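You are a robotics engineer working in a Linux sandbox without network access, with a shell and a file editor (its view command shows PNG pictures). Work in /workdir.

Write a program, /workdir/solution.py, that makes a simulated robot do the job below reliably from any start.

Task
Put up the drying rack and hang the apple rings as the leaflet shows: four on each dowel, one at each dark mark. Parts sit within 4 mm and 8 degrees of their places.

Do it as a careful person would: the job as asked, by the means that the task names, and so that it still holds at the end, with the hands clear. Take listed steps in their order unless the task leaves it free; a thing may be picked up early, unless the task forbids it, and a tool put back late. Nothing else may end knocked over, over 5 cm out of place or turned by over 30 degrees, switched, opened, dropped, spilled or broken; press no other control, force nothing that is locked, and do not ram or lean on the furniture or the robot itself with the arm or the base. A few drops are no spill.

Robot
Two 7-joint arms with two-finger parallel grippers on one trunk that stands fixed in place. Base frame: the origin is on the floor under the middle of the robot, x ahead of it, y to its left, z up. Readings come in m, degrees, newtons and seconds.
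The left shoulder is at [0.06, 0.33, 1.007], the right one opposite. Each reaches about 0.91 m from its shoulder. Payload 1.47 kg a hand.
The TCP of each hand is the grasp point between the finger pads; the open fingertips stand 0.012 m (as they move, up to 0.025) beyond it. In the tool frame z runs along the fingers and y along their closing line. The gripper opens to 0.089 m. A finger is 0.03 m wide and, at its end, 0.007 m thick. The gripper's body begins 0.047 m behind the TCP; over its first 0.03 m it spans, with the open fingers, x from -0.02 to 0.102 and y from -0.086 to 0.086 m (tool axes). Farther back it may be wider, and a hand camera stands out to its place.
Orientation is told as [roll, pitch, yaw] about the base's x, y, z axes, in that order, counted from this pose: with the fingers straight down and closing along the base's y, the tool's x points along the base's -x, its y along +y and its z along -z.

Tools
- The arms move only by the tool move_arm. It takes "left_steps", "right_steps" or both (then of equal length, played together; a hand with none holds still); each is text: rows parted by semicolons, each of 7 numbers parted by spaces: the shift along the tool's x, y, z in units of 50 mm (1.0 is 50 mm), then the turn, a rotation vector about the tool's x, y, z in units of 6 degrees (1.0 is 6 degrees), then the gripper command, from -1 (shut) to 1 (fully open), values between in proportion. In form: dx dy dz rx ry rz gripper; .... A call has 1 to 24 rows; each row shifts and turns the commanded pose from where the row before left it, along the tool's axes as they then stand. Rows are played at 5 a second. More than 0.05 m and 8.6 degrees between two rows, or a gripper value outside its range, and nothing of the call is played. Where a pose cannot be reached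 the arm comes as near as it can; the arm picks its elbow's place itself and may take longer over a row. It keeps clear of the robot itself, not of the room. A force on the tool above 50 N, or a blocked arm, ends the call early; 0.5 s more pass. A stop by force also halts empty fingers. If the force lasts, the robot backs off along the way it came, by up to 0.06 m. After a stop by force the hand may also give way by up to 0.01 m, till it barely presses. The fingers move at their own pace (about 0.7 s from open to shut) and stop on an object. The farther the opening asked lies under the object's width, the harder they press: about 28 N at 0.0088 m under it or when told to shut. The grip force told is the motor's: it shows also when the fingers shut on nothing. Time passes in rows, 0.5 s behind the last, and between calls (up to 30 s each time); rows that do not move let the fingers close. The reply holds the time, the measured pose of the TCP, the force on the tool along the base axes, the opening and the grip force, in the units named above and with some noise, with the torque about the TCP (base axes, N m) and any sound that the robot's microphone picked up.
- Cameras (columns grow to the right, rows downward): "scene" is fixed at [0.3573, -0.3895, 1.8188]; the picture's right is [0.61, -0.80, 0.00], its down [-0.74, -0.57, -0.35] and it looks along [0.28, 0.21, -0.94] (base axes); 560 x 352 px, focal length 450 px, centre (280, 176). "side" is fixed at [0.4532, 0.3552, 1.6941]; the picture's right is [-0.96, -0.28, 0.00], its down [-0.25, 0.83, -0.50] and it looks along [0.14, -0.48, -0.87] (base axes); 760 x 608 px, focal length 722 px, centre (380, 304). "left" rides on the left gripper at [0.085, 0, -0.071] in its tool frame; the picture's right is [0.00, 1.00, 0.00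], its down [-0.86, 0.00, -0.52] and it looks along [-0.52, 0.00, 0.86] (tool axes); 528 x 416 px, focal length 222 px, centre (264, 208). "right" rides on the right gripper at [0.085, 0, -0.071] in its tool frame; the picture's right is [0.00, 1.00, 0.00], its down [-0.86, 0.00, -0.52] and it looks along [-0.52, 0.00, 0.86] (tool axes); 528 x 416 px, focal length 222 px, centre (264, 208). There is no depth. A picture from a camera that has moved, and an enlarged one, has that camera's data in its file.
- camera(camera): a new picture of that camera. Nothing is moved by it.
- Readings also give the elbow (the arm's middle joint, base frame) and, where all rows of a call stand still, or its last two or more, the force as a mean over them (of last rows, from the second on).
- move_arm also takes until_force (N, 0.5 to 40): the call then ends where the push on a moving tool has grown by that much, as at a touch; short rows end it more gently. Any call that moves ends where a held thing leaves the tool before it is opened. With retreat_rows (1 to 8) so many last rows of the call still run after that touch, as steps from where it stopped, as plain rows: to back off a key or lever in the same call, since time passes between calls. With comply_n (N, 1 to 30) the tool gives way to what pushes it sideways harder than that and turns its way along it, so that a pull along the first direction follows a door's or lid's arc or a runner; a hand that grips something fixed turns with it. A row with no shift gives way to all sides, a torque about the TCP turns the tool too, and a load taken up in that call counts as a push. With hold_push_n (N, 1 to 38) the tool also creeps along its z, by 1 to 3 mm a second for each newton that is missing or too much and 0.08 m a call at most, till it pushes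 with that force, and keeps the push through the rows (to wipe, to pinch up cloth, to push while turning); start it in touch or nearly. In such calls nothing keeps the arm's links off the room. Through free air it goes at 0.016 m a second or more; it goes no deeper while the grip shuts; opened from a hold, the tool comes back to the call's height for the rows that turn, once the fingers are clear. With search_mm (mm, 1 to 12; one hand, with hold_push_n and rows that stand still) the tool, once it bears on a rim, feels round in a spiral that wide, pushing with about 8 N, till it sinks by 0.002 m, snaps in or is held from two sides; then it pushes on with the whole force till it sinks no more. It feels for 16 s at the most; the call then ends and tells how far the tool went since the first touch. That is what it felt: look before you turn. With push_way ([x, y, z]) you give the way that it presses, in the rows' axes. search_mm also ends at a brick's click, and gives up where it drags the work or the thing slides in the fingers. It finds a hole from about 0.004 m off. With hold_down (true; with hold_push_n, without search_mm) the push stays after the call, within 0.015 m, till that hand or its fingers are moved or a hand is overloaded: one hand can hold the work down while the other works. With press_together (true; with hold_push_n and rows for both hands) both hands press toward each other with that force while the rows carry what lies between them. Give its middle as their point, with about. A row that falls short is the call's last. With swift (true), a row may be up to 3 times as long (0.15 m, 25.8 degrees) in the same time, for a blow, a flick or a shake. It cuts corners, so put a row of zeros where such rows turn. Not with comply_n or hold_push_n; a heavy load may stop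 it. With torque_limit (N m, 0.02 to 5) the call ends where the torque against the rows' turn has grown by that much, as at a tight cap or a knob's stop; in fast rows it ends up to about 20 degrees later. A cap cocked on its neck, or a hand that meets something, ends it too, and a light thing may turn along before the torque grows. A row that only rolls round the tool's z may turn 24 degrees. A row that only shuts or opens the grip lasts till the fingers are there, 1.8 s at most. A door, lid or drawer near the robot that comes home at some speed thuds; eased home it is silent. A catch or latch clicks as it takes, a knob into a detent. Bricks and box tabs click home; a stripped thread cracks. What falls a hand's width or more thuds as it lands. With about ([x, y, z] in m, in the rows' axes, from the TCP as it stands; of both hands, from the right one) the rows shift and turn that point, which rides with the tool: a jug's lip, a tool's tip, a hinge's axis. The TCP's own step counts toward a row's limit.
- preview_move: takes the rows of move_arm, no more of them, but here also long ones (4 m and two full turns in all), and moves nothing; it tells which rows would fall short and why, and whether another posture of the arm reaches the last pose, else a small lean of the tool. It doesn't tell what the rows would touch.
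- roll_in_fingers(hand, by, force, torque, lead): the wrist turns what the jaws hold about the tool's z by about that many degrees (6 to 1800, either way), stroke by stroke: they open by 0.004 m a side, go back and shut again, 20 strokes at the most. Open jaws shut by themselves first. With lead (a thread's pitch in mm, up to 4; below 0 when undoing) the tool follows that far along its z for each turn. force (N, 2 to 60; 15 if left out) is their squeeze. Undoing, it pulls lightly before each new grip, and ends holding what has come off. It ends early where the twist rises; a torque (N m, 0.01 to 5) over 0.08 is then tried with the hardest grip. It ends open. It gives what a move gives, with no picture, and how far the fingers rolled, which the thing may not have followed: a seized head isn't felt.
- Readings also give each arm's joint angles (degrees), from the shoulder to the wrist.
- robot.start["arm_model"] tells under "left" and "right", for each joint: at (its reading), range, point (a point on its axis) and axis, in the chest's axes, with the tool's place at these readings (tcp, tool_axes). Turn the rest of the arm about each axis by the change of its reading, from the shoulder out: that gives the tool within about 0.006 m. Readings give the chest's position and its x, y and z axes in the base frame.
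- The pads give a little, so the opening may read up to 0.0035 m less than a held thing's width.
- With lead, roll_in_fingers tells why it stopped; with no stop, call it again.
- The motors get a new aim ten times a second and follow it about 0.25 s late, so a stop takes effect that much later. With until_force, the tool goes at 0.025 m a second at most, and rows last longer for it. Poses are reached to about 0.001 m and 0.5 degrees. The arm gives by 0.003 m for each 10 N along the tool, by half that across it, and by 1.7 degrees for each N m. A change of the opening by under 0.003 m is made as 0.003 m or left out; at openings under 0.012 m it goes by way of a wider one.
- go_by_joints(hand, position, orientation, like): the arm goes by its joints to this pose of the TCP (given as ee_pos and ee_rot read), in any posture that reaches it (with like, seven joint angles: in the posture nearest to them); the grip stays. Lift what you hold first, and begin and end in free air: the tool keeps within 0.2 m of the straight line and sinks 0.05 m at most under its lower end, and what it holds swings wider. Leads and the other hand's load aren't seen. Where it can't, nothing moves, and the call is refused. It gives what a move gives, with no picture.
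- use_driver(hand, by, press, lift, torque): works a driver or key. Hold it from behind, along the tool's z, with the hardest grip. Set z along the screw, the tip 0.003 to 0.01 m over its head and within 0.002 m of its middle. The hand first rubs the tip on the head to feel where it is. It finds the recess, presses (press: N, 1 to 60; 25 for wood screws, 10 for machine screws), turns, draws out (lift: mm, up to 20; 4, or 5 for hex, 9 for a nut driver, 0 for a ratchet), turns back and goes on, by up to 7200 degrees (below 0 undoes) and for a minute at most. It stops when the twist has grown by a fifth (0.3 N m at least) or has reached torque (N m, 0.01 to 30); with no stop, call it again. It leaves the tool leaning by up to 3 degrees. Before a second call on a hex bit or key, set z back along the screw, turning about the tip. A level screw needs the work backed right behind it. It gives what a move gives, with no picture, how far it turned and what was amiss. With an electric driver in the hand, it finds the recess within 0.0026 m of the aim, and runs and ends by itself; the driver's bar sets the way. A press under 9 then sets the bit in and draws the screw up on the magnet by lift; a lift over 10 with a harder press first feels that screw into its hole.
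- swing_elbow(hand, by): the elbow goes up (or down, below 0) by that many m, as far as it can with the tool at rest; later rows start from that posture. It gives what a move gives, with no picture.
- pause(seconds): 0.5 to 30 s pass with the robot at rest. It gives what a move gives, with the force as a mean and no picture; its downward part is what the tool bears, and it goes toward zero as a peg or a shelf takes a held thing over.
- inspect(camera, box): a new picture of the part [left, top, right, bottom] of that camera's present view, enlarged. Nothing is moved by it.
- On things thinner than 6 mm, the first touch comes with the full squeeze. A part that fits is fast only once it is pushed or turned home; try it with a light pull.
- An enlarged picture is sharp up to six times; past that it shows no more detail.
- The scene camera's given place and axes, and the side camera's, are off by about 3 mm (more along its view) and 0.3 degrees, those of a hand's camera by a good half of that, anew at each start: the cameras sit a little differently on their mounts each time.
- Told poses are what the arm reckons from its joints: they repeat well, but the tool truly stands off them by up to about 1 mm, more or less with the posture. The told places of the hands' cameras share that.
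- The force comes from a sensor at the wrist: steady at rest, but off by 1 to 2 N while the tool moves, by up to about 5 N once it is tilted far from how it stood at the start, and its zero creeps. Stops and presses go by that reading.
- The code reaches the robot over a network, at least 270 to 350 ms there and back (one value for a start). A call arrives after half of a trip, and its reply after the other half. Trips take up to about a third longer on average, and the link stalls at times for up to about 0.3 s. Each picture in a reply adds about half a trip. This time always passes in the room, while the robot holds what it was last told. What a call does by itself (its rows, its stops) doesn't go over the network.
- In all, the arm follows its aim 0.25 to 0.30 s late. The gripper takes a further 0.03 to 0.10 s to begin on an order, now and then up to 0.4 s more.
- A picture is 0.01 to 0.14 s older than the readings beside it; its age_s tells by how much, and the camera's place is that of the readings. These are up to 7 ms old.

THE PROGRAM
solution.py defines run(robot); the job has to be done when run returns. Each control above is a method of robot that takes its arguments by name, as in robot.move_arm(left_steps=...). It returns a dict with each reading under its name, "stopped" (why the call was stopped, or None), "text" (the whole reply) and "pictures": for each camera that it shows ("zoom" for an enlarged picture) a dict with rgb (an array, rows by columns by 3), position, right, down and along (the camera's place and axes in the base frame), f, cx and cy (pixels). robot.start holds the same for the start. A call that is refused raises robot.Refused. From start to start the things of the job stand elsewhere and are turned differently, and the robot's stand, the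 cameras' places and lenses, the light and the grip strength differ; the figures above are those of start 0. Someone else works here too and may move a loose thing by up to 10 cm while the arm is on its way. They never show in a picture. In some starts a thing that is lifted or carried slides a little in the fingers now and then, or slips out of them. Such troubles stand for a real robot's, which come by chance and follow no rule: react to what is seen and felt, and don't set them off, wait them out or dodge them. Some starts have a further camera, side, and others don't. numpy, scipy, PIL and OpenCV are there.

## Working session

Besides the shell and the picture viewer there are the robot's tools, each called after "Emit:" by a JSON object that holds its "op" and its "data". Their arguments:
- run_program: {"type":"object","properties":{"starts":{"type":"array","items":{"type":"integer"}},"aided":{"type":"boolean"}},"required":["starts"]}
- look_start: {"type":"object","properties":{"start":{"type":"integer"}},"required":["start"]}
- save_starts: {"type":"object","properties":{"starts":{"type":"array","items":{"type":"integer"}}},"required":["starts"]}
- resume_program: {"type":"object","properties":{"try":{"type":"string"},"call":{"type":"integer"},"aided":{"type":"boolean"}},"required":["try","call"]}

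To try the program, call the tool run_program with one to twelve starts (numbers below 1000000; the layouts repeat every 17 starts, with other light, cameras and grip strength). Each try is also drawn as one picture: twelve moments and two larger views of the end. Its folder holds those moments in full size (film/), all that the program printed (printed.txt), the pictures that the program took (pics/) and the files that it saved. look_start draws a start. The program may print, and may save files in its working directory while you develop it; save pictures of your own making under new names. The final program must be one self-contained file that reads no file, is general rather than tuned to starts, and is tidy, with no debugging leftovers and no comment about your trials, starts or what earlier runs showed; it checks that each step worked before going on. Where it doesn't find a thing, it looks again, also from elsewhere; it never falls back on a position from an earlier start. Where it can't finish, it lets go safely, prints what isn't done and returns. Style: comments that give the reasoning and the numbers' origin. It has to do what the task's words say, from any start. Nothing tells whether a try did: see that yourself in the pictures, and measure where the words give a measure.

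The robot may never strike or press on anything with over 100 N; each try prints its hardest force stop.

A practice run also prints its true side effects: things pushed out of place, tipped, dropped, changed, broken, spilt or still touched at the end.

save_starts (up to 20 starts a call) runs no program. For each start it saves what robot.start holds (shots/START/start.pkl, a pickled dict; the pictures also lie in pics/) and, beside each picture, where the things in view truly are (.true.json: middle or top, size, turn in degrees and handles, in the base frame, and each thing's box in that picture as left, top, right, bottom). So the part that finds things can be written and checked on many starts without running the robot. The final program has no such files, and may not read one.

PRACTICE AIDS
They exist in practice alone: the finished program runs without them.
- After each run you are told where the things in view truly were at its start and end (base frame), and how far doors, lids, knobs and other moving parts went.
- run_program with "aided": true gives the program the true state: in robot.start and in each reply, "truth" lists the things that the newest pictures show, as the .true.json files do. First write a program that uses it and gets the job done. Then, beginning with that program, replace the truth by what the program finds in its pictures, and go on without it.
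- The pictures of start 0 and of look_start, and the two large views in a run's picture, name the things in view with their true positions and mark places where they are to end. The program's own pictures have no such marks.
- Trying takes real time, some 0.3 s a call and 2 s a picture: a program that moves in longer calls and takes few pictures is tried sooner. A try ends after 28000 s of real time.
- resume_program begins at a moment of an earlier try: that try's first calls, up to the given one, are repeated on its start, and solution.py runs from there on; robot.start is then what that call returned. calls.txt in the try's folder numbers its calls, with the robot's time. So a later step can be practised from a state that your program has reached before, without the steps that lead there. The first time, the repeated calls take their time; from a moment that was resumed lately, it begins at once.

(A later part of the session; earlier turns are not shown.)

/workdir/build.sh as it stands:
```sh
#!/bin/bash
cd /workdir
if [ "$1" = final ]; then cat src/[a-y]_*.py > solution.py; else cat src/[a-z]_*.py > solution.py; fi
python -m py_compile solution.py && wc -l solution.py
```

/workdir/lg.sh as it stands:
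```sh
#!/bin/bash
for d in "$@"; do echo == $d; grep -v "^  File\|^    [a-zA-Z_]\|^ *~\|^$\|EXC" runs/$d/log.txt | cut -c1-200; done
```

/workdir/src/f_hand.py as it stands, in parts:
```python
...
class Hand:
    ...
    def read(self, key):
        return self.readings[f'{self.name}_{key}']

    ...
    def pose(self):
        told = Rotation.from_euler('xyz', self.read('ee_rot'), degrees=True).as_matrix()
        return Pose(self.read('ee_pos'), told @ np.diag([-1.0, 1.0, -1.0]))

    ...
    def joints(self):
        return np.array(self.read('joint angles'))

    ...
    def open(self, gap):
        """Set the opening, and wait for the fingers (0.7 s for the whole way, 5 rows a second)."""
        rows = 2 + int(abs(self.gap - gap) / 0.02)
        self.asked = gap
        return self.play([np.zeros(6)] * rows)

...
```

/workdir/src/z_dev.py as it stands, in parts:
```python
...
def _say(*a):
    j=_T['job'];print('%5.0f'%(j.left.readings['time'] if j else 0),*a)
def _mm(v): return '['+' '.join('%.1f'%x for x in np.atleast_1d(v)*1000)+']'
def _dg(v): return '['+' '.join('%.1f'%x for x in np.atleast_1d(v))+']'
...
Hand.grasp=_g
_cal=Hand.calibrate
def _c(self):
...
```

```bash
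cd /workdir && cat src/g_job.py
```

```text
# ---------------------------------------------------------------- the job

def up_and_near(along, roll):
    """The direction square to a level axis, rolled from straight up toward the robot."""
    near = unit(np.cross(along, Z))
    near *= -np.sign(near[0])
    return np.cos(np.radians(roll)) * unit(Z - along * along[2]) + np.sin(np.radians(roll)) * near


def pointing(axis, way):
    return axis if axis @ way >= 0 else -axis


class Job:
    HANG = HOLE_R - DOWEL_R         # how far a ring's middle hangs under the dowel's axis
    GRIP_DEEP = 0.028               # length of dowel between the pads while it is threaded
    GRIP_SHORT = 0.0115             # ... and when centred: it stands 14 mm out of the post
    LEAN, ROLL = 20, 70             # of the hand that holds a dowel, see end_grip
    RAISED = SLOT_DEEP - DOWEL_R + RING_R + 0.004       # above its bed, a ring passes the post by 4 mm
    RING_OPEN = 2 * RING_R + 0.012
    RING_GIVE = 0.004               # asked so far under its width, the fingers hold a ring gently (about 6 N)

    def __init__(self, robot):
        self.robot, self.world = robot, World()
        readings = dict(robot.start)
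        self.left, self.right = self.hands = [Hand(robot, self.world, n, readings) for n in ('left', 'right')]
        self.left.other, self.right.other = self.right, self.left
        self.seated = {}            # (row, side) -> post
        self.dowel_of = {}          # row -> dowel
        self.hung = {}              # dowel -> its rings
        self.trued = set()          # rows

    def hand_on(self, side):
        return self.left if side > 0 else self.right

    def do(self):
        for hand in self.hands:
            hand.raise_elbow()
        for hand in self.hands:
            hand.travel(Pose([0.6, hand.side * 0.3 - 0.05, 1.03], leaning(0, 35)))
            hand.calibrate()
        self.survey()
        for _ in range(12):
            try:
                while self.step():
                    pass
                return
            except Trouble as trouble:
                self.recover(trouble)

    def step(self):
        """Do the next thing in the leaflet's order; False if nothing is left."""
        for side, row in itertools.product((1, -1), repeat=2):
            if (row, side) not in self.seated:
                self.set_post(row, side)
                return True
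        for row in (1, -1):
            if row not in self.trued:
                self.work_on_row(row, self.hand_on(-row))
                return True
        return False

    def work_on_row(self, row, holder):
        dowel, threader = self.dowel_of.get(row), holder.other
        rings = len(self.hung.get(dowel, ()))
        if dowel in holder.load:
            if rings == len(MARKS):
                self.lay(holder, row)
            else:
                if not threader.load:
                    self.take_ring(threader, row, MARKS[rings])
                self.thread(threader, row, MARKS[rings])
        elif rings < len(MARKS) or not dowel.fitted:
            self.take_dowel(holder, row)
        else:
            self.true_row(holder, row)

    def find_base_again(self, pictures):
        world = self.world
        if world.in_sight(world.base, pictures) and not world.measure(world.base, pictures, [0.003, 0.003, 0.0005, 0, 0, 1]):
            raise Trouble('the base is not where it was')

    # -- posts

    def post_grips(self, post):
        """Pads on the two slotted faces, 13 mm under the top; tilted, the arm reaches the far sockets."""
        heading = heading_of(pointing(post.pose.R[:, 0], X))
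        top = post.pose.at(POST_HALF[2] * Z)
        for tilt in (35, 42, 28, 21, 50):
            grip = placing([-0.003, 0, 0.012], leaning(heading, tilt), top - 0.013 * Z)
            yield abs(tilt - 35) / 5, [grip.shifted(0.06 * Z), grip]

    def seated_tool(self, grip, seat):
        """The tool's pose when the post that it holds so is in its seat, with the hand on the near side."""
        tools = [seat * Pose(np.zeros(3), turn(Z, a)) * grip.inverse() for a in (0, 180)]
        return max(tools, key=lambda tool: tool.R[:, 2] @ seat.R[:, 0])

    def set_post(self, row, side):
        hand = next((h for h in self.hands if h.load), None) or self.take_post(row, side)
        self.insert(hand, row, side)

    def take_post(self, row, side):
        world, hand = self.world, self.hand_on(side)
        seat = world.base.seat(row, side)
        options = []
        for post in world.posts:
            for cost, stops in ([] if post.fitted else self.post_grips(post)):
                tool = self.seated_tool(stops[1].inverse() * post.pose, seat)
                for twist, _ in hand.postures(*stops, tool.shifted(0.03 * Z), tool)[:1]:
                    # The inner post first: it would stand in the way of the outer one.
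                    aside = side * world.base.pose.local(post.pose.p)[1]
                    options.append((cost + max(0, twist - 70) / 10 + 100 * (aside < 0) + 50 * abs(aside), stops, post, tool))
        choice = hand.choose(options, 0.028)
        if not choice:
            raise Trouble('no post can be taken')
        _, (above, grip), post, tool = choice
        hand.other.make_way()
        hand.open(0.028)
        hand.travel(above, then=[grip, tool.shifted(0.03 * Z), tool])
        before = post.pose
        if not world.measure(post, [hand.look_at(post)], [0.003, 0.003, 0.0005, 0, 0, 4]):
            raise Trouble('the post is not where it was')
        grip = post.pose * before.inverse() * grip
        hand.move(grip.shifted(0.025 * Z))
        if not hand.move(grip, guard=4):
            raise Trouble('the hand met something on its way to the post')
        hand.settle(grip, 0.001)
        # The pads draw the post to their middle and square it.
        lying = hand.pose.inverse() * post.pose
        post.pose = hand.pose * Pose(lying.p * [1, 0, 1], frame(lying.R[:, 2] * [1, 0, 1], lying.R[:, 0] * [1, 0, 1]))
        if not hand.grasp(post, 2 * POST_HALF[0]):
            raise Trouble('the post was missed')
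        hand.move(hand.pose.shifted(0.012 * Z), pace=0.01)
        return hand

    def insert(self, hand, row, side):
        world, post = self.world, hand.held

        def tool(height):
            return self.seated_tool(hand.load[post], world.base.seat(row, side)).shifted(height * Z)
        hand.travel(tool(SOCKET_DEEP + 0.012), then=[tool(0)], pace=0.02)
        for _ in range(3):
            seat = world.base.seat(row, side)
            picture = hand.look(np.vstack([post.block().skin(0.05), seat.at([[0.05, -0.05, -0.03], [-0.03, 0.05, -0.03]])]))
            if not hand.measure_load(post, [picture], [0.002, 0.0003, 0.001, 0.2, 2, 0.2]):
                raise Trouble('the post sits badly in the fingers')
            self.find_base_again([picture])
            hand.move(tool(SOCKET_DEEP + 0.005), pace=0.01)
            hand.settle(tool(SOCKET_DEEP + 0.005))
            hand.move(tool(-0.006), pace=0.003, guard=5)
            if post.pose.p[2] - seat.p[2] < SOCKET_DEEP / 2:
                break
            hand.move(tool(SOCKET_DEEP + 0.012), pace=0.01)
        else:
            raise Trouble('the post does not go in')
        hand.release(0.028)
        post.pose = world.base.seat(row, side)
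        post.fitted, self.seated[row, side] = True, post
        hand.move(hand.pose.shifted(0.06 * Z), pace=0.02)
        if not world.measure(post, [hand.look_at(post)], [0.001, 0.001, 0.001, 1, 1, 2]):
            raise Trouble('the post is not in its socket')

    # -- dowels

    def end_grip(self, dowel_pose, side, deep, roll, sunk=0.002):
        """The tool's pose with the last `deep` of the dowel's end on that side between the pads.

        The hand leans away from the rings, to leave room for the other one and for the posts.
        Rolled toward the robot, its pads lie above and below the dowel: they then bear the rings'
        lever by pressure, while friction alone lets the dowel sag at about 0.07 N m (four rings).
        """
        inward = pointing(dowel_pose.R[:, 1], -side * Y)
        out = up_and_near(inward, roll)
        R = frame(np.sin(np.radians(self.LEAN)) * inward - np.cos(np.radians(self.LEAN)) * out, inward)
        corner = dowel_pose.p + (deep - DOWEL_HALF) * inward - sunk * out
        return placing([0.015, 0, fingertip(2 * DOWEL_R)], R, corner)

    def over_bed(self, holder, row, height):
        """A dowel's place over its forks, still 16 mm toward the holder, whose pads cover that much too much of it."""
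        return self.world.base.bed(row) * Pose([0, holder.side * (self.GRIP_DEEP - self.GRIP_SHORT), height])

    def holding_at(self, holder, grip, place, roll=ROLL):
        """The pose of a hand that holds a dowel so and has it at a place, rolled toward the robot."""
        along = pointing(grip.R[:, 1], X)
        inward = pointing(place.R[:, 1], -holder.side * Y)
        return placing(grip.p, frame(inward, up_and_near(inward, roll)) @ frame(along, -Z).T, place.p)

    def take_dowel(self, holder, row):
        world = self.world

        def grips(dowel):
            for roll, sunk in itertools.product((0, 10, 20, 30), (0.002, 0.0005)):
                grip = self.end_grip(dowel.pose, holder.side, self.GRIP_DEEP, roll, sunk)
                yield abs(roll - 10) / 10 + (sunk < 0.002) * 2 - 100 * dowel.pose.p[0], [grip.shifted(0.06 * Z), grip], dowel
        choice = holder.choose([o for d in world.dowels if not d.fitted for o in grips(d)], 0.018, world.dowels)
        if not choice:
            raise Trouble('no dowel can be taken')
        _, (above, grip), dowel = choice
        holder.other.make_way()
        holder.open(0.018)
        holder.travel(above, then=[grip, *self.dowel_way(holder, grip.inverse() * dowel.pose, row)])
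        before = dowel.pose
        if not world.measure(dowel, [holder.look_at(dowel)], [0.003, 0.003, 0.0005, 0, 0, 1]):
            raise Trouble('the dowel is not where it was')
        grip = dowel.pose * before.inverse() * grip
        holder.move(grip.shifted(0.02 * Z))
        holder.settle(grip.shifted(0.02 * Z), 0.001)
        if not holder.move(grip, guard=4):
            raise Trouble('the hand met something on its way to the dowel')
        holder.settle(grip, 0.0007)
        if not holder.grasp(dowel, 2 * DOWEL_R):
            raise Trouble('the dowel was missed')
        self.dowel_of[row], self.hung[dowel] = dowel, []
        holder.move(holder.pose.shifted(0.025 * Z), pace=0.012)
        stops = self.dowel_way(holder, holder.load[dowel], row)
        for i, stop in enumerate(stops[:-1]):
            holder.travel(stop, then=stops[i + 1:], pace=0.02)

    def dowel_way(self, holder, grip, row):
        """Low to the rack, up in front of the near posts, over them to its own, and down."""
        before = self.over_bed(holder, -1, 0) * Pose(-0.03 * X)
        return [*(self.holding_at(holder, grip, before.shifted(h * Z), 20) for h in (-0.03, 0.025)),
                *(self.holding_at(holder, grip, self.over_bed(holder, row, h)) for h in (self.RAISED, 0))]

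    def present(self, holder, row, pictures=()):
        """See how the dowel sits in the fingers, where it can slide and swing, and hold it level over its forks."""
        dowel = holder.held
        swung = [dowel.pose.turned(turn(holder.pose.R[:, 1], a), holder.pose.p) for a in (-4, -2, 2, 4)]
        if not holder.measure_load(dowel, [holder.look_at(dowel), *pictures], [0.003, 0.003, 0.003, 1.5, 0, 1.5], 0.006, swung):
            raise Trouble('the dowel sits badly in the fingers')
        station = self.holding_at(holder, holder.load[dowel], self.over_bed(holder, row, self.RAISED))
        if norm(dowel.pose.at([[0, s * DOWEL_HALF, 0] for s in (-1, 1)])
                - (station * holder.load[dowel]).at([[0, s * DOWEL_HALF, 0] for s in (-1, 1)])).max() > 0.0015:
            holder.travel(station, pace=0.008)

    # -- rings

    def ring_grips(self, hand, ring):
        """Across the ring, with the pads' lowest corner just past its middle and 1.5 mm above its
        underside. The steep tilt lets the dowel pass the camera later on."""
        up = pointing(ring.pose.R[:, 2], Z)
        for heading, tilt, sunk in itertools.product(range(-75, 76, 15), (57, 52, 46), (0.003, 0.001)):
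            R = frame(up, X) @ leaning(heading, tilt)
            ahead = unit(R[:, 2] - up * (R[:, 2] @ up))
            grip = placing([-0.015, 0, fingertip(2 * RING_R)], R, ring.pose.p + 0.0015 * ahead - sunk * up)
            yield abs(heading + 15 * hand.side) / 20 + (57 - tilt) / 3 + 4 * (sunk < 0.003), [grip.shifted(0.06 * Z), grip]

    def take_ring(self, hand, row, mark):
        world = self.world
        loose = sorted((r for r in world.rings if not r.fitted),
                       key=lambda r: (hand.side * world.base.pose.local(r.pose.p)[1] < 0,
                                      norm(r.pose.p - self.turning_place(hand))))
        for ring in loose:
            choice = hand.choose(self.ring_grips(hand, ring), self.RING_OPEN, [ring])
            if choice:
                break
        else:
            raise Trouble('no ring can be taken')
        hand.open(self.RING_OPEN)
        above, grip = choice[1]
        held = grip.inverse() * ring.pose
        hand.travel(above, then=[grip, self.ring_level(hand, held), *self.threading(hand, ring, held, row, mark)])
        if not world.measure(ring, [hand.look_at(ring)], [0.003, 0.003, 0.001, 4, 4, 0]):
            raise Trouble('the ring is not where it was')
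        choice = hand.choose([o for o in self.ring_grips(hand, ring) if o[1][0].gap_to(hand.pose)[1] < 20], self.RING_OPEN, [ring])
        if not choice:
            raise Trouble('the ring cannot be taken')
        grip = choice[1][1]
        hand.move(grip.shifted(0.02 * Z))
        hand.settle(grip.shifted(0.02 * Z), 0.001)
        hand.move(grip, guard=3)
        if hand.pose.gap_to(grip)[0] > 0.003:
            raise Trouble('the hand met something on its way to the ring')
        ring.pose.p = hand.pose.at(hand.pose.local(ring.pose.p) * [1, 0, 1])        # the pads centre it
        if not hand.grasp(ring, 2 * RING_R, 2 * RING_R - self.RING_GIVE):
            raise Trouble('the ring was missed')
        hand.move(hand.pose.shifted(0.02 * Z), pace=0.01)
        held = hand.load[ring]
        hand.travel(self.ring_level(hand, held), then=self.threading(hand, ring, held, row, mark), pace=0.025)

    def turning_place(self, hand):
        """Where a ring is turned upright: beside the rack, low, and far from the table's edge."""
        return self.world.base.pose.at([0, hand.side * 0.21, 0.045])

    def ring_level(self, hand, held):
        heading = heading_of(self.world.base.pose.R[:, 0]) - 15 * hand.side
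        R = turn(Z, heading) @ frame(pointing(held.R[:, 2], X), Z).T
        return placing(held.p, R, self.turning_place(hand) - 0.018 * Z)

    def threading(self, hand, ring, held, row, mark):
        """The stops by which a ring, held so, is slid over the free tip to a mark (counted toward that tip)."""
        dowel = self.dowel_of[row]
        out = pointing(dowel.pose.R[:, 1], hand.side * Y)
        axis = pointing(held.R[:, 2], X)
        options = []
        for roll, skew in itertools.product((0, 15, 30, 45), (0, 4, 8, 12)):
            # Tipping the ring a little takes the camera off the dowel's line; it swings back by its weight.
            R = turn(unit(np.cross(out, Z)), skew) @ frame(out, up_and_near(out, roll)) @ frame(axis, -Z).T
            # The top of the hole is where it will hang.
            at_mark = placing(held.p, R, dowel.pose.p + (mark + HOLE_R * np.sin(np.radians(skew))) * out)
            options.append((abs(roll - 15) / 15 + skew / 2,
                            [placing(held.p, R, self.turning_place(hand)), at_mark.shifted((DOWEL_HALF + 0.025 - mark) * out),
                             at_mark, at_mark.shifted(-(self.HANG - 0.003) * Z), at_mark * Pose(-0.07 * Z)]))
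        choice = hand.choose(options, self.RING_OPEN, [ring], load={})
        if not choice:
            raise Trouble('the ring cannot be brought to the dowel')
        return choice[1]

    def thread(self, hand, row, mark):
        holder, ring, dowel = hand.other, hand.held, self.dowel_of[row]
        stops = self.threading(hand, ring, hand.load[ring], row, mark)
        if hand.pose.gap_to(stops[1])[1] > 30:
            hand.travel(stops[0], then=stops[1:], pace=0.025)
        hand.travel(stops[1], then=stops[2:], pace=0.02)
        picture = hand.look_at(ring)
        if not hand.measure_load(ring, [picture], [0.002, 0.002, 0.00015, 5, 5, 0]):
            raise Trouble('the ring sits badly in the fingers')
        self.present(holder, row)
        _, before_tip, at_mark, lowered, away = self.threading(hand, ring, hand.load[ring], row, mark)
        hand.settle(before_tip, 0.001)
        hand.move(at_mark, pace=0.018)
        hand.settle(at_mark, 0.0007)
        hand.move(lowered, pace=0.004)
        hand.release(self.RING_OPEN)
        out = pointing(dowel.pose.R[:, 1], hand.side * Y)
        ring.pose = Pose(dowel.pose.p + mark * out - self.HANG * Z, frame(out, Z))
        ring.fitted = True
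        holder.carry(ring)
        self.hung[dowel].append(ring)
        hand.move(away, pace=0.02)
        picture = hand.look_at(ring, dowel)
        if not holder.measure_load(ring, [picture], [0.001, 0.001, 0.003, 4, 2, 0]):
            raise Trouble('the ring does not hang on the dowel')
        self.present(holder, row, [picture])

    # -- laying and truing

    def overlook(self, hand):
        """Bring a hand's camera over the rack."""
        base = self.world.base.pose
        if abs(base.local(hand.other.pose.p)[1]) < 0.1:
            hand.other.make_way()
        for near, aside in ((0, 0.02), (0.03, 0.05), (0.06, 0.1)):
            R = leaning(heading_of(base.R[:, 0]), hand.DOWNWARD + 8)
            goal = placing(hand.mount.p, R, base.at([-0.02 - near, hand.side * aside, 0.31]))
            if hand.postures(goal):
                if hand.pose.gap_to(goal)[0] > 0.005:
                    hand.travel(goal)
                return
        raise Trouble('the rack cannot be looked at')

    def lay(self, holder, row):
        world, viewer, dowel = self.world, holder.other, holder.held

        def tool(height):
            return self.holding_at(holder, holder.load[dowel], self.over_bed(holder, row, height))
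        self.overlook(viewer)
        picture = viewer.look_at(world.base, dowel)
        self.find_base_again([picture])
        self.present(holder, row, [picture])
        holder.move(tool(0.013), pace=0.008)
        holder.settle(tool(0.013))
        holder.move(tool(0.0005), pace=0.002, guard=3)
        if abs(dowel.pose.p[2] - world.base.bed(row).p[2]) > 0.003:
            raise Trouble('the dowel does not go into the forks')
        holder.release(0.018)
        dowel.fitted = True
        holder.move(holder.pose.shifted(0.04 * holder.side * world.base.pose.R[:, 1]), pace=0.015)

    def true_row(self, holder, row):
        """Centre the dowel, and set right each ring that is off by half of what is allowed."""
        viewer = holder.other
        for _ in range(4):
            self.inspect_row(viewer, row)
            if abs(self.shift_of(row)) > 0.0015:
                self.centre(holder, row)
                continue
            askew = [(ring, place) for ring, place, off, turned in self.ring_errors(row) if off > 0.002 or turned > 4]
            if not askew:
                break
            for ring, place in askew:
                self.true_ring(row, ring, place)
        holder.make_way()
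        self.trued.add(row)

    def ring_errors(self, row):
        """Each ring of a row with its place, and how far it is from it in m and in degrees."""
        bed = self.world.base.bed(row)
        rings = sorted(self.hung[self.dowel_of[row]], key=lambda ring: bed.local(ring.pose.p)[1])
        for ring, mark in zip(rings, MARKS):
            place = bed.at([0, mark + self.shift_of(row) / 2, -self.HANG])       # between the mark and where it should be
            yield ring, place, norm(ring.pose.p - place), angle_between(pointing(ring.pose.R[:, 2], Y), bed.R[:, 1])

    def true_ring(self, row, ring, place):
        """Nip a hung ring's top between its faces, which squares it, and carry it to its place."""
        base, dowel = self.world.base.pose, self.dowel_of[row]

        def grips():
            for tilt in (30, 40, 20, 50):
                # The fingertips stay 6 mm from the dowel.
                grip = placing([0, 0, fingertip(2 * RING_HALF) + DOWEL_R + 0.006], leaning(heading_of(base.R[:, 0]), tilt),
                               dowel.pose.at(dowel.pose.local(ring.pose.p)[1] * Y))
                yield abs(tilt - 30) / 10, [grip * Pose(-0.05 * Z), grip, grip.shifted(place - ring.pose.p)]
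        hand = self.hand_on(base.local(place)[1])
        hand.other.make_way()
        choice = hand.choose(grips(), 0.026, [ring])
        if not choice:
            raise Trouble('a hung ring cannot be reached')
        above, grip, _ = choice[1]
        hand.open(0.026)
        hand.travel(above, then=choice[1][1:])
        hand.settle(above, 0.001)
        if not hand.move(grip, guard=3):
            raise Trouble('the hand met something on its way to the hung ring')
        if not hand.grasp(ring, 2 * RING_HALF, 2 * RING_HALF - self.RING_GIVE):
            raise Trouble('the hung ring was missed')
        goal = grip.shifted(base.R[:, 1] * ((place - grip.p) @ base.R[:, 1]))
        hand.move(grip.shifted(0.002 * Z), goal.shifted(0.002 * Z), pace=0.004)
        hand.settle(goal.shifted(0.0005 * Z))
        hand.release(0.02)
        ring.pose = Pose(place, frame(base.R[:, 1], Z))
        hand.move(hand.pose * Pose(-0.05 * Z), pace=0.015)

    def inspect_row(self, viewer, row):
        world, dowel = self.world, self.dowel_of[row]
        self.overlook(viewer)
        pictures = [viewer.look_at(world.base, dowel)]
        self.find_base_again(pictures)
        bed = world.base.bed(row)
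        dowel.pose = bed * Pose(self.shift_of(row) * Y)
        if not world.measure(dowel, pictures, [0.001, 0.004, 0.0003, 0, 0, 0.5], 0.006):
            raise Trouble('the dowel is not in the forks')
        for ring in self.hung[dowel]:
            ring.pose = Pose(dowel.pose.at([0, dowel.pose.local(ring.pose.p)[1], -self.HANG]), frame(bed.R[:, 1], Z))
            askew = [ring.pose.turned(turn(Z, a), ring.pose.p) for a in (-20, -10, 10, 20)]
            if not world.measure(ring, pictures, [0.0003, 0.001, 0.004, 8, 1, 0], 0.006, starts=askew):
                raise Trouble('a ring is not on the dowel')

    def shift_of(self, row):
        return self.world.base.bed(row).local(self.dowel_of[row].pose.p)[1]

    def centre(self, hand, row):
        """Take the dowel by its very end and carry it the rest of the way. Slid instead, it would
        drag the loose posts askew."""
        dowel, along = self.dowel_of[row], self.world.base.pose.R[:, 1]
        shift = self.shift_of(row)
        # 1 mm high, so that the closing fingers lift the dowel rather than press on the post.
        grip = self.end_grip(dowel.pose, hand.side, self.GRIP_SHORT, self.ROLL, 0.004).shifted(0.001 * Z)
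        aside = grip.shifted(0.025 * hand.side * along)
        hand.travel(aside, then=[grip])
        hand.settle(aside)
        hand.move(grip, pace=0.004, guard=3)
        hand.settle(grip)
        if not hand.grasp(dowel, 2 * DOWEL_R):
            raise Trouble('the dowel was missed')
        for ring in self.hung[dowel]:
            hand.carry(ring)
        centred = grip.shifted(-shift * along)
        hand.move(grip.shifted(0.002 * Z), centred.shifted(0.002 * Z), pace=0.004)
        hand.settle(centred.shifted(0.002 * Z))
        hand.move(centred.shifted(-0.0005 * Z), pace=0.002, guard=3)
        hand.release(0.018)
        hand.move(hand.pose.shifted(0.03 * hand.side * along), pace=0.015)


def run(robot):
    Job(robot).do()
```

```bash
cd /workdir && for s in 34 41 43; do ./lg.sh 021_start$s | tail -22; done; cat fits.py mock.py mockall.sh dev.py tools.py
```

```text
  121   m8 insert Post ok 0.88 50 moved [-0.6 0.0 -0.2] 0.3 err [-0.8 -0.7 -0.3] true -91.0 0 axis [-0.2 -0.1 89.8]
  121   m9 find_base_again Base ok 0.96 54 moved [1.4 -1.3 0.1] 0.3 err [1.0 -0.5 0.4] true -91.0 0 axis [1.1 88.9 0.0]
  133   m10 insert Post ok 0.83 64 moved [-0.0 -0.3 0.1] 0.3 err [-0.1 -1.4 -0.5] true -91.0 0 axis [0.1 0.0 89.9]
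  133 > take_post -1 -1
  140   m11 take_post Post ok 0.86 75 moved [-0.2 -0.3 0.1] 0.3 err [-0.2 -0.3 0.6] true -68.0 0 axis [0.0 0.0 90.0]
  146   grasp True 0.018 28.0 J [-9.4 7.9 4.4 138.8 56.9 13.8 -80.3]
  147 > insert right -1 -1
  152   m12 insert Post ok 0.87 50 moved [-0.2 -0.1 -0.1] 0.3 err [-0.7 -0.7 -0.1] true -91.0 0 axis [-0.3 0.2 89.6]
  152   m13 find_base_again Base ok 0.91 26 moved [0.6 -0.1 -0.1] 0.3 err [1.5 -0.5 0.3] true -91.0 0 axis [1.4 88.6 0.0]
  164   m14 insert Post ok 0.84 64 moved [-0.5 0.1 0.1] 0.2 err [-0.6 -0.5 -0.6] true -91.0 0 axis [0.1 0.1 89.9]
  164 > take_dowel right 1
  173   m15 take_dowel Dowel ok 0.94 98 moved [1.7 -0.1 0.3] 0.1 err [1.7 -0.1 0.3] true -87.0 11 axis [-3.1 86.9 0.0]
  181   grasp True 0.008 27.6 J [4.5 43.4 -13.9 92.9 -125.5 -40.4 37.3]
  191 > take_ring left 1 -0.063
  198   m16 take_ring Ring ok 0.93 150 moved [-1.1 0.1 -0.6] 0.8 err [-1.1 0.1 -0.1] true -90.0 0 axis [-0.2 -0.8 89.2]
  206   grasp True 0.0553 3.3 J [27.6 55.6 -5.0 99.2 12.0 -31.0 -2.3]
  208 TROUBLE the ring cannot be brought to the dowel take_ring threading
<run_path>.Trouble: the ring cannot be brought to the dowel
  208 finished
END forked [38.8 -104.3 38] y0 t0 [-37.2 -104.7 39] y0 t0 [38.2 104.7 38] y0 t0 [-37.8 105.4 38] y0 t0
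END wooden [-159.5 27.2 8] y4 t11 [38.3 -16.3 114] y0 t39
END apple [-90.1 -395.6 -1] y-36 t10 [-75.6 -254.4 0] y5 t0 [-84.8 216.6 0] y30 t0 [-84.1 348.6 0] y5 t0 [13.4 -363.8 0] y-36 t0 [29.9 -223.5 0] y19 t0 [28.1 223.5 20] y1 t0 [84.5 314.5 -2] y-12 t8
  298 > thread left 1 0.021
  308   m27 thread Ring ok 0.83 132 moved [0.6 -0.0 0.4] 1.3 err [-1.1 -0.8 0.3] true -1.0 90 axis [-1.8 87.8 -1.3]
  308   m28 present Dowel ok 0.89 35 moved [1.0 -1.0 -0.7] 0.5 err [-0.7 -0.3 1.6] true -88.0 50 axis [-2.2 87.8 -0.1]
  326   m29 thread Ring ok 0.81 123 moved [0.9 -0.6 -1.6] 5.6 err [-0.7 -0.7 0.2] true 176.0 91 axis [3.9 86.1 -0.3]
  326   m30 present Dowel ok 0.87 102 moved [-0.1 -0.3 -0.6] 1.8 err [-2.0 -1.3 1.2] true -89.0 51 axis [-0.3 88.7 -1.3]
  329 > take_ring left 1 0.063
  337   m31 take_ring Ring ok 0.94 150 moved [-0.5 0.3 -0.4] 0.4 err [-0.5 0.3 0.1] true -10.0 0 axis [-0.1 -0.4 89.6]
  342   grasp True 0.0556 7.1 J [11.4 48.0 -0.4 117.3 -4.4 -42.4 0.9]
  346 > thread left 1 0.063
  357   m32 thread Ring ok 0.81 132 moved [0.4 -0.0 -0.2] 2.4 err [-0.3 -0.0 -0.0] true 2.0 90 axis [-3.8 85.9 -1.5]
  357   m33 present Dowel ok 0.92 38 moved [2.6 -0.5 -0.3] 1.3 err [-0.4 -1.8 1.7] true -88.0 51 axis [-2.5 87.3 1.1]
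  373   m34 thread Ring ok 0.81 118 moved [4.1 -1.4 -2.5] 5.4 err [-0.2 0.0 0.6] true -9.0 91 axis [3.6 86.1 -1.5]
  373   m35 present Dowel ok 0.91 66 moved [1.5 -1.9 -0.4] 1.9 err [-0.9 -3.4 1.7] true -90.0 52 axis [0.2 89.4 -0.6]
  376 > lay right 1
  382   m36 find_base_again Base ok 0.81 64 moved [-0.7 -1.8 -0.8] 0.1 err [-1.5 -0.4 -0.6] true -88.0 0 axis [-1.6 88.4 0.0]
  382   m37 present Dowel ok 0.77 124 moved [-1.2 2.8 0.1] 1.0 err [-1.3 -0.9 1.2] true -89.0 53 axis [-1.0 88.9 -0.6]
  394 TROUBLE the dowel does not go into the forks
<run_path>.Trouble: the dowel does not go into the forks
  394 finished
END forked [-37.7 -105.7 38] y0 t0 [38.3 -105.4 38] y0 t0 [-37.4 104.4 38] y0 t0 [38.7 104.7 39] y0 t1
END wooden [-167.2 -3.2 8] y-8 t11 [37.5 -16.3 74] y0 t53
END apple [-111.1 -345.3 0] y43 t0 [-87.7 -220.1 0] y14 t0 [43.7 -382.8 -1] y43 t9 [28.5 -244.1 0] y-24 t0 [37.3 -79.3 67] y0 t89 [37.8 -36.3 68] y-19 t89 [37.2 3.7 68] y-6 t89 [38.6 44.7 69] y0 t90
   63 > take_post -1 1
   69   m4 take_post Post ok 0.78 76 moved [-0.6 -0.6 0.1] 0.1 err [-0.6 -0.6 0.6] true -68.0 0 axis [0.0 0.0 90.0]
   74   grasp True 0.0181 28.0 J [22.3 15.7 -4.8 127.2 -48.2 22.1 82.6]
   76 > insert left -1 1
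   80   m5 insert Post ok 0.88 50 moved [0.3 0.1 -0.3] 0.3 err [-1.0 0.1 -0.2] true -88.0 1 axis [-0.7 0.2 89.3]
   80   m6 find_base_again Base ok 0.85 19 moved [-0.2 -0.1 0.0] 0.0 err [-0.7 -0.0 -0.2] true -88.0 0 axis [-1.6 88.4 0.0]
   92   m7 insert Post ok 0.72 64 moved [0.2 0.7 -0.2] 0.5 err [-0.5 0.6 -0.4] true -88.0 0 axis [-0.1 0.0 89.9]
   92 > take_post 1 -1
  105   m8 take_post Post ok 0.84 61 moved [-1.0 -0.2 0.1] 0.0 err [-1.0 -0.2 0.6] true -76.0 0 axis [0.0 0.0 90.0]
  111   grasp True 0.0181 27.5 J [3.3 12.7 -4.6 153.0 -22.6 -28.6 9.1]
  112 > insert right 1 -1
  117   m9 insert Post ok 0.88 40 moved [-0.5 -0.0 -0.1] 0.4 err [-1.1 -0.2 0.1] true -89.0 0 axis [0.3 0.0 89.7]
  117   m10 find_base_again Base ok 0.92 27 moved [0.7 0.3 0.3] 0.3 err [-0.0 0.3 0.2] true -88.0 0 axis [-1.9 88.1 0.0]
  126   m11 insert Post ok 0.91 27 moved [-0.3 -0.0 -0.3] 0.5 err [-1.2 -0.4 -0.4] true -88.0 0 axis [0.8 -0.0 89.2]
  126   m12 find_base_again Base ok 0.95 25 moved [-0.2 -0.0 0.3] 0.1 err [-1.3 0.3 0.5] true -88.0 0 axis [-2.0 88.0 0.0]
  135   m13 insert Post ok 0.80 27 moved [-0.2 -0.0 0.0] 0.3 err [-1.7 -0.8 0.0] true -88.0 1 axis [-0.1 0.0 89.9]
  146 TROUBLE the post does not go in insert
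<run_path>.Trouble: the post does not go in
  146 finished
END forked [-174.6 -301.1 33] y6 t0 [38.3 -105.4 65] y0 t1 [37.4 -104.4 65] y0 t1 [-38.3 105.4 38] y0 t0 [37.7 104.7 38] y0 t0
END wooden [-167.9 -51.2 8] y9 t11 [-124.6 -44.7 8] y9 t11
END apple [-106.3 -380.5 0] y-28 t0 [-79.9 -254.4 0] y5 t0 [-122.9 377.5 -6] y22 t0 [8.4 -246.4 0] y5 t0 [-45.3 220.7 0] y0 t0 [43.8 221.6 0] y0 t0 [28.4 354.2 0] y-15 t12 [164.9 -321.9 -6] y-21 t0
from dev import *
import os
def load(run):
    L=pickle.load(open('runs/%s/fits.pkl'%run,'rb'));J={}
    for f in glob.glob('runs/%s/pics/*.json'%run):
        if f.endswith('true.json'): continue
        d=json.load(open(f));J[f]=d
    for e in L:
        for p in e['pics']:
            c=[f for f,d in J.items() if abs(d['f']-p['f'])<.06 and norm(np.array(d['position'])-p['told'])<2e-4 and ('cx' not in p or abs(d['cx']-p['cx'])+abs(d['cy']-p['cy'])<.2)]
            p['file']=sorted(c)[0].replace('.json','.png') if c else None
    return L
def pictures(e):
    out=[]
    for p in e['pics']:
        r=raw(p['file']);out.append(Picture(r,Pose(p['eye'],p['axes'].T),[Block(Pose(a,R),h,d) for a,R,h,d in p['hands']]))
    return out
def part(e): return globals()[e['kind']](Pose(*e['before']))
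def others(e): return [Block(Pose(a,R),h,d) for a,R,h,d in e['others']]
def show(e,pose=None):
    P=part(e);return [draw(p,[(P,P.pose,(0,0,255)),(P,pose or Pose(*e['after']),(255,0,0))],others(e)) for p in pictures(e)]
if __name__=='__main__':
    ims=[];cache={}
    for a in sys.argv[1:]:
        run,ns=a.split(':');L=cache.setdefault(run,load(run))
        for n in ns.split(','): ims+=show(L[int(n)])
    sheet(ims,min(3,len(ims)),'pics/f.png',1 if len(ims)<3 else .85)
import sys,pickle,json,glob,time,traceback
exec(''.join(open(f).read() for f in sorted(glob.glob('/workdir/src/[a-z]_*.py'))))
class Fake:
    class Refused(Exception): pass
    def __init__(s,k):
        s.start=pickle.load(open('shots/%d/start.pkl'%k,'rb'));s.st={k:v for k,v in s.start.items() if k not in('pictures','arm_model')}
        s.arm={n:Arm(s.start,n) for n in('left','right')};s.q={n:np.array(s.start[n+'_joint angles']) for n in s.arm};s.rng={n:[] for n in s.arm};s.calls=0
        s.pose={n:s.arm[n].forward(s.q[n])[0] for n in s.arm}
    def reply(s):
        s.calls+=1;s.st['time']+=.9
        for n in s.arm:
            P=s.pose[n];s.st[n+'_ee_pos']=P.p.tolist();s.st[n+'_ee_rot']=Rotation.from_matrix(P.R@np.diag([-1.,1,-1])).as_euler('xyz',degrees=True).tolist()
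            s.st[n+'_joint angles']=s.q[n].tolist();s.st[n+'_elbow']=s.arm[n].forward(s.q[n])[1][3].tolist();s.rng[n].append(s.q[n])
        return dict(s.st,text='',stopped=None)
    def move_arm(s,left_steps=None,right_steps=None,**k):
        for n,t in(('left',left_steps),('right',right_steps)):
            if t:
                rows=[[float(v) for v in r.split()] for r in t.split(';')];assert len(rows)<=24
                for r in rows:
                    assert norm(np.array(r[:3]))<=1 and norm(np.array(r[3:6]))*6<=8.6,r
                    s.pose[n]=s.pose[n]*Pose(np.array(r[:3])*.05,turn_by(np.array(r[3:6])*6));q=s.arm[n].solve(s.pose[n],s.q[n]);s.st['time']+=.2
                    if q is None: _say('MOCK: out of reach',n,s.pose[n].p,s.q[n].round())
                    else: s.q[n]=q
                s.st[n+'_finger_gap']=max((r[6]+1)*.0444,s.width.get(n,0));s.st[n+'_grasp_force']=5
        return s.reply()
    width={}
    def swing_elbow(s,hand,by):
        A=s.arm[hand];q=s.q[hand]
        for i in range(200):
            t,p,a=A.forward(q);J=np.vstack([np.cross(a,t.p-p).T,a.T]);n=np.linalg.svd(J)[2][-1]
            c=[A.solve(s.pose[hand],q+d*n) for d in(2,-2)];c=[x for x in c if x is not None]
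            b=max(c,key=lambda x:A.forward(x)[1][3][2])
            if A.forward(b)[1][3][2]<=p[3][2]+1e-5:break
            q=b
        s.q[hand]=q;_say('swung',q.round());return s.reply()
    def go_by_joints(s,hand,position,orientation,like):
        s.q[hand]=np.array(like);s.pose[hand]=s.arm[hand].forward(s.q[hand])[0];s.st['time']+=3;return s.reply()
def truth_of(k):
    T={}
    for f in glob.glob('shots/%d/pics/*.true.json'%k):
        d=json.load(open(f));d=d if isinstance(d,list) else d.get('things',d)
        for t in d:
            if 'centre' in t: T[t['name'],tuple(t['centre'])]=t
    return list(T.values())
Hand.look=lambda s,p=None:None
def _rec(s,t): raise t
Job.recover=_rec
Hand.calibrate=lambda s:True
World.in_sight=lambda *a:True
World.measure=lambda s,*a,**k:True
_g0,_r0=Hand.grasp,Hand.release
def g(s,part,width,asked=0.):
    s.robot.width[s.name]=width;return _g0(s,part,width,asked)
def r(s,gap):
    s.robot.width[s.name]=0;return _r0(s,gap)
Hand.grasp,Hand.release=g,r
_lw=Hand.go_low
def lw(s,goal,then,pace):
    z=max(s.pose.p[2],goal.p[2]);n=len(s.robot.rng[s.name]);w=_lw(s,goal,then,pace)
    if s.load: _say('   low_way',type(s.held).__name__,None if not w else 'rise %d'%max(0,1e3*(max(s.arm.forward(q)[0].p[2] for q in s.robot.rng[s.name][n:])-z)))
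    return w
Hand.go_low=lw
_ch=Hand.choose
def ch(s,options,gap,ignore=(),load=None,**k):
    o=_ch(s,options,gap,ignore,load,**k)
    if o: 
        a,b=s.room(o[1],gap,ignore,load);_say('   choose cost %.1f room %.1f height %.1f'%(o[0],a.min()*1e3,b.min()*1e3),sys._getframe(1).f_code.co_name)
    else: _say('   choose NONE',sys._getframe(1).f_code.co_name)
    return o
Hand.choose=ch
if __name__=='__main__':
    import io,contextlib
    for k in map(int,sys.argv[1:]):
        Fake.width={};robot=Fake(k);Job.survey=lambda s:(s.world.base or load_truth(s.world,truth_of(k)))
        buf=io.StringIO();t=time.time();msg='ok'
        with contextlib.redirect_stdout(buf):
            try: _run(robot)
            except Exception: msg=traceback.format_exc()[-600:]
        open('pics/mock%d.txt'%k,'w').write(buf.getvalue())
        print(k,'cpu %.0f sim %.0f calls %d'%(time.time()-t,robot.st['time'],robot.calls),'swingfail',buf.getvalue().count('swing failed'),'rise',sorted(int(l.split()[-1]) for l in buf.getvalue().split('\n') if 'rise' in l and not l.endswith(' 0')),'hops',buf.getvalue().count(' hop '),'noway',sum('low_way' in l and 'None' in l for l in buf.getvalue().split('\n')),'MOCK',buf.getvalue().count('MOCK'),'elb',[int(max(abs(robot.arm[n].forward(q)[1][3][1]) for q in robot.rng[n][4:])*1000) for n in robot.arm],msg)
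#!/bin/bash
cd /workdir; (python ${M:-mock.py} 0 1 2 3 4 5 6 7 8 > pics/m_a.txt 2>&1 & python ${M:-mock.py} 9 10 11 12 13 14 15 16 > pics/m_b.txt 2>&1; wait); cat pics/m_a.txt pics/m_b.txt | cut -c1-200 | grep -v "^  " | grep .
import json,glob,pickle,sys,time
from PIL import Image
exec(''.join(open(f).read() for f in sorted(glob.glob('/workdir/src/[a-e]_*.py'))))
from tools import sheet
def raw(p):
    d=json.load(open(p.replace('.png','.json')));d['rgb']=np.array(Image.open(p).convert('RGB'));return d
def toolpose(d):
    s,c=np.array([.52,.86])/np.hypot(.52,.86);al,dn=np.array(d['along']),np.array(d['down'])
    R=frame(c*al-s*dn,-s*al-c*dn);return Pose(np.array(d['position'])-R@[.085,0,-.071],R)
def draw(pic,items,others=(),k=1):
    im=np.clip(pic.rgb,0,255).astype(np.uint8)
    if k!=1: im=cv2.resize(im,None,fx=k,fy=k,interpolation=cv2.INTER_CUBIC)
    for part,pose,col in items:
        P,N=pic.outline(part,pose,others)
        for u in (pic.pixel(P)+.5)*k-.5: cv2.circle(im,tuple(int(v) for v in u*16),16,col,-1,cv2.LINE_AA,4)
    return im
np.set_printoptions(precision=2,suppress=True,linewidth=160)
import json,numpy as np,cv2
from PIL import Image
def loadpic(p):
    d=json.load(open(p.replace('.png','.json')))
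    d={k:(np.array(v) if isinstance(v,list) else v) for k,v in d.items()}
    d['rgb']=np.array(Image.open(p).convert('RGB'))
    return d
def proj(c,P):
    d=np.asarray(P,float)-c['position']
    z=d@c['along']
    return np.stack([c['cx']+c['f']*(d@c['right'])/z,c['cy']+c['f']*(d@c['down'])/z],-1)
def unproj(c,uv,z):
    uv=np.asarray(uv,float)
    r=((uv[...,:1]-c['cx'])/c['f'])*c['right']+((uv[...,1:]-c['cy'])/c['f'])*c['down']+c['along']
    t=(z-c['position'][2])/r[...,2:]
    return c['position']+t*r
def ortho(c,ctr,yaw,w,h,res,z):
    a=np.radians(yaw);ex=np.array([np.cos(a),np.sin(a),0]);ey=np.array([np.sin(a),-np.cos(a),0])
    u=(np.arange(int(w/res))+.5)*res-w/2;v=(np.arange(int(h/res))+.5)*res-h/2
    P=np.array([ctr[0],ctr[1],z])+u[None,:,None]*ex+v[:,None,None]*ey
    uv=proj(c,P).astype(np.float32)-.5
    return cv2.remap(c['rgb'],uv[...,0],uv[...,1],cv2.INTER_CUBIC)
def sheet(ims,cols,path,scale=1):
    ims=[Image.open(i).convert('RGB') if isinstance(i,str) else Image.fromarray(i) for i in ims]
    w=max(i.width for i in ims);h=max(i.height for i in ims)
    W=Image.new('RGB',(w*cols,h*((len(ims)+cols-1)//cols)))
    for k,i in enumerate(ims): W.paste(i,((k%cols)*w,(k//cols)*h))
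    if scale!=1: W=W.resize((int(W.width*scale),int(W.height*scale)),Image.LANCZOS)
    W.save(path)
```

```bash
cd /workdir && ls runs/021_start43 && grep -n "" runs/021_start43/calls.txt | tail -32 | cut -c1-220; python fits.py 021_start43:9,10,11,12,13,5
```

```text
calls.txt
film
film.png
fits.pkl
log.txt
pics
printed.txt
solution.py
69:69 108.3 s move_arm
70:70 110.7 s move_arm
71:71 112.0 s move_arm
72:72 117.3 s move_arm
73:73 117.6 s inspect
74:74 119.1 s move_arm
75:75 120.2 s move_arm
76:76 121.3 s move_arm
77:77 122.3 s move_arm
78:78 124.1 s move_arm
79:79 125.6 s move_arm
80:80 125.9 s inspect
81:81 127.3 s move_arm
82:82 128.3 s move_arm
83:83 129.5 s move_arm
84:84 130.6 s move_arm
85:85 131.6 s move_arm
86:86 133.5 s move_arm
87:87 134.9 s move_arm
88:88 135.2 s inspect
89:89 136.7 s move_arm
90:90 137.9 s move_arm
91:91 138.9 s move_arm
92:92 141.1 s move_arm
93:93 142.2 s move_arm
94:94 144.1 s move_arm
95:95 145.5 s move_arm
96:96 145.8 s camera
97:97 146.3 s camera
98:98 146.7 s camera
99:99 147.2 s camera
100:100 147.7 s camera
```

View /workdir/pics/f.png

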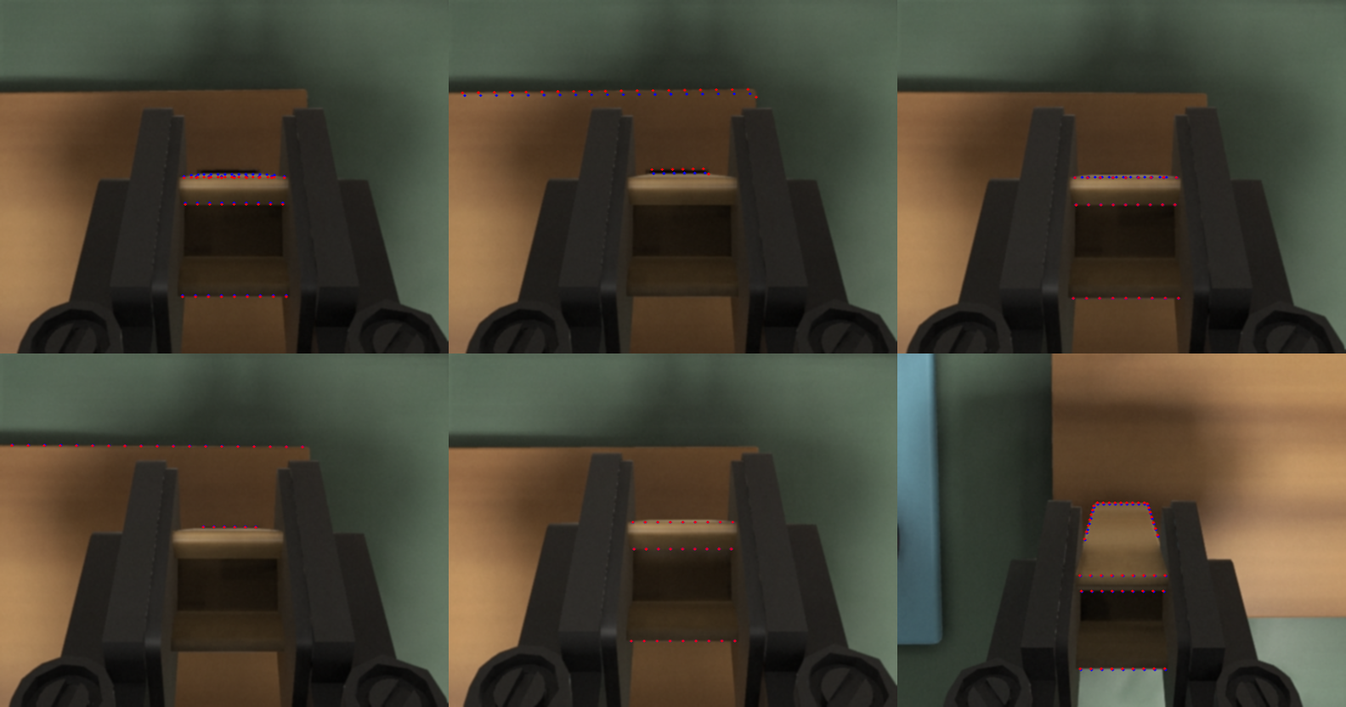

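```bash
cd /workdir && python - <<'E'
s=open('src/z_dev.py').read()
s=s.replace("_cal=Hand.calibrate","""_mv=Hand.move
def _mv2(self,*stops,pace=0.04,guard=None):
    f0=np.array(self.read('ft_force'));p0=self.pose
    r=_mv(self,*stops,pace=pace,guard=guard)
    if guard: _say('  guarded',r,'went',_mm(self.pose.p-p0.p),'left',_mm(stops[-1].p-self.pose.p),'dF',_dg(np.array(self.read('ft_force'))-f0),'T',_dg(100*np.array(self.read('torque'))),*(() if r else ('J',_dg(self.joints.round()))))
    return r
Hand.move=_mv2
_cal=Hand.calibrate""")
open('src/z_dev.py','w').write(s)
E
./build.sh; for s in 44 46 47 49; do ./lg.sh 021_start$s | grep -B6 -A6 TROUBLE | head -30; done
```

```text
1564 solution.py
  560   m63 thread Ring ok 0.89 130 moved [0.5 -0.0 0.1] 0.1 err [-0.2 0.1 -0.6] true -11.0 90 axis [-5.7 -84.3 0.1]
  560   m64 present Dowel ok 0.96 36 moved [-1.0 0.8 0.5] 0.2 err [-0.5 1.2 0.2] true -96.0 54 axis [5.5 84.5 -0.2]
  576   m65 thread Ring ok 0.83 123 moved [0.1 -1.0 -0.9] 1.2 err [0.6 -0.8 0.1] true 179.0 90 axis [-4.4 -85.6 0.3]
  576   m66 present Dowel ok 0.88 99 moved [0.6 -0.3 -0.7] 0.5 err [0.1 0.8 0.2] true -96.0 54 axis [5.4 84.6 0.4]
  576 > take_ring right -1 0.063
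  586   m67 take_ring Ring ok 0.95 150 moved [0.4 -0.7 -1.7] 9.4 err [-0.6 0.3 -1.2] true 99.0 10 axis [0.0 -9.4 80.6]
  586 TROUBLE the ring cannot be taken take_ring
<run_path>.Trouble: the ring cannot be taken
  586 finished
END forked [39.2 -105.5 38] y0 t0 [-37.2 -105.5 38] y0 t0 [38.3 104.6 38] y0 t0 [-38.1 104.6 38] y1 t0
END wooden [38.1 1 73] y0 t56 [-38.8 15 113] y0 t54
END apple [-64.5 -390.9 0] y15 t10 [38.7 -62.3 67] y-2 t89 [39.3 -20 67] y0 t90 [-38.7 -5.1 107] y5 t90 [39.1 20.2 67] y0 t90 [-39.1 37.1 107] y-1 t90 [38.7 62.4 67] y0 t90 [-39.5 79.3 107] y5 t90
  512   m62 thread Ring ok 0.88 128 moved [0.6 0.2 -0.2] 5.0 err [0.4 1.8 1.0] true 84.0 90 axis [-4.4 -85.5 -0.5]
  512   m63 present Dowel ok 0.87 118 moved [0.3 0.4 0.1] 0.2 err [-0.4 0.3 0.1] true -100.0 49 axis [9.5 80.5 -0.2]
  512 > take_ring right -1 0.021
  524   m64 take_ring Ring ok 0.97 150 moved [-0.5 -0.8 -1.3] 4.8 err [-0.5 -0.8 -0.8] true 88.0 7 axis [-0.4 -4.8 85.2]
  530   grasp True 0.0563 6.7 J [-70.8 92.3 84.6 97.6 50.4 -35.5 -129.9]
  532 ! right stopped in row 8 (right hand): the held thing left the tool; the commanded pose is now the measured one
  534 TROUBLE the right hand lost what it held take_ring travel go_low
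  534   lost Ring at [705.0 -433.1 783.4] gap 0.0536
  548    now apple ring [773.0 -100.0 827.0] 170.0 90
  548    now apple ring [766.0 -140.0 827.0] 172.0 90
  548    now apple ring [759.0 -184.0 827.0] 170.0 90
  548    now apple ring [752.0 -225.0 827.0] -10.0 90
  548    now apple ring [700.0 -71.0 866.0] 177.0 91
  613   m70 thread Ring ok 0.82 131 moved [0.4 0.0 -0.1] 2.1 err [-1.6 1.3 0.9] true -142.0 83 axis [1.4 -83.5 6.4]
  613   m71 present Dowel ok 0.88 54 moved [0.0 -0.1 -0.4] 0.4 err [-1.0 0.6 0.3] true -88.0 50 axis [-2.0 88.0 0.2]
  630   m72 thread Ring ok 0.74 125 moved [-0.9 0.8 0.1] 1.5 err [-1.8 1.3 0.9] true -175.0 90 axis [4.0 -86.0 -0.3]
  630   m73 present Dowel ok 0.85 116 moved [-0.5 -0.6 0.9] 0.6 err [-1.5 0.0 1.6] true -87.0 50 axis [-2.9 87.1 -0.5]
  632 > take_ring right -1 0.021
  641   m74 take_ring Ring ok 0.94 150 moved [-0.5 1.4 0.6] 0.7 err [-0.5 1.4 1.1] true -30.0 0 axis [-0.7 0.2 89.3]
  646 TROUBLE the hand met something on its way to the ring take_ring
<run_path>.Trouble: the hand met something on its way to the ring
  646 finished
END forked [-37.7 -104.7 38] y0 t0 [38.4 -104.4 38] y1 t0 [-39.3 105.4 38] y0 t0 [36.7 105.8 38] y1 t0
END wooden [38 0.7 73] y1 t33 [-37.5 16.3 113] y0 t52
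END apple [-95.6 -358.9 -6] y-32 t0 [42.2 -395.7 -6] y19 t0 [38.8 -64.4 67] y1 t90 [39.3 -21.4 67] y1 t90 [37.8 21.7 67] y0 t90 [-38.7 37.4 107] y1 t90 [38.2 63.7 67] y1 t90 [-38.3 78.4 107] y1 t90
  257   m25 thread Ring ok 0.76 124 moved [-0.0 -3.0 -1.0] 7.5 err [0.1 -2.3 0.4] true -163.0 91 axis [-0.6 89.3 0.3]
  257   m26 present Dowel ok 0.87 117 moved [-0.7 0.2 0.1] 0.2 err [-0.6 -0.3 1.4] true -82.0 49 axis [-8.3 81.7 0.1]
  257 > take_ring left 1 0.021
  266   m27 take_ring Ring ok 0.97 150 moved [-0.4 0.4 -0.3] 0.2 err [-0.4 0.4 0.2] true -58.0 0 axis [-0.1 0.2 89.8]
  271   grasp True 0.0542 10.2 J [11.4 43.6 -0.1 129.7 -4.3 -50.4 0.8]
  271 ! left stopped in row 3 (left hand): the held thing left the tool; the commanded pose is now the measured one
  272 TROUBLE the left hand lost what it held take_ring move check
  272   lost Ring at [657.1 192.5 769.8] gap 0.0553
  281    now apple ring [659.0 192.0 760.0] -59.0 0
  281    now apple ring [774.0 -218.0 868.0] 1.0 91
  281    now apple ring [852.0 191.0 754.0] 85.0 0
  281    now apple ring [768.0 -175.0 868.0] -170.0 90
  281    now apple ring [658.0 -404.0 760.0] -1.0 0
```

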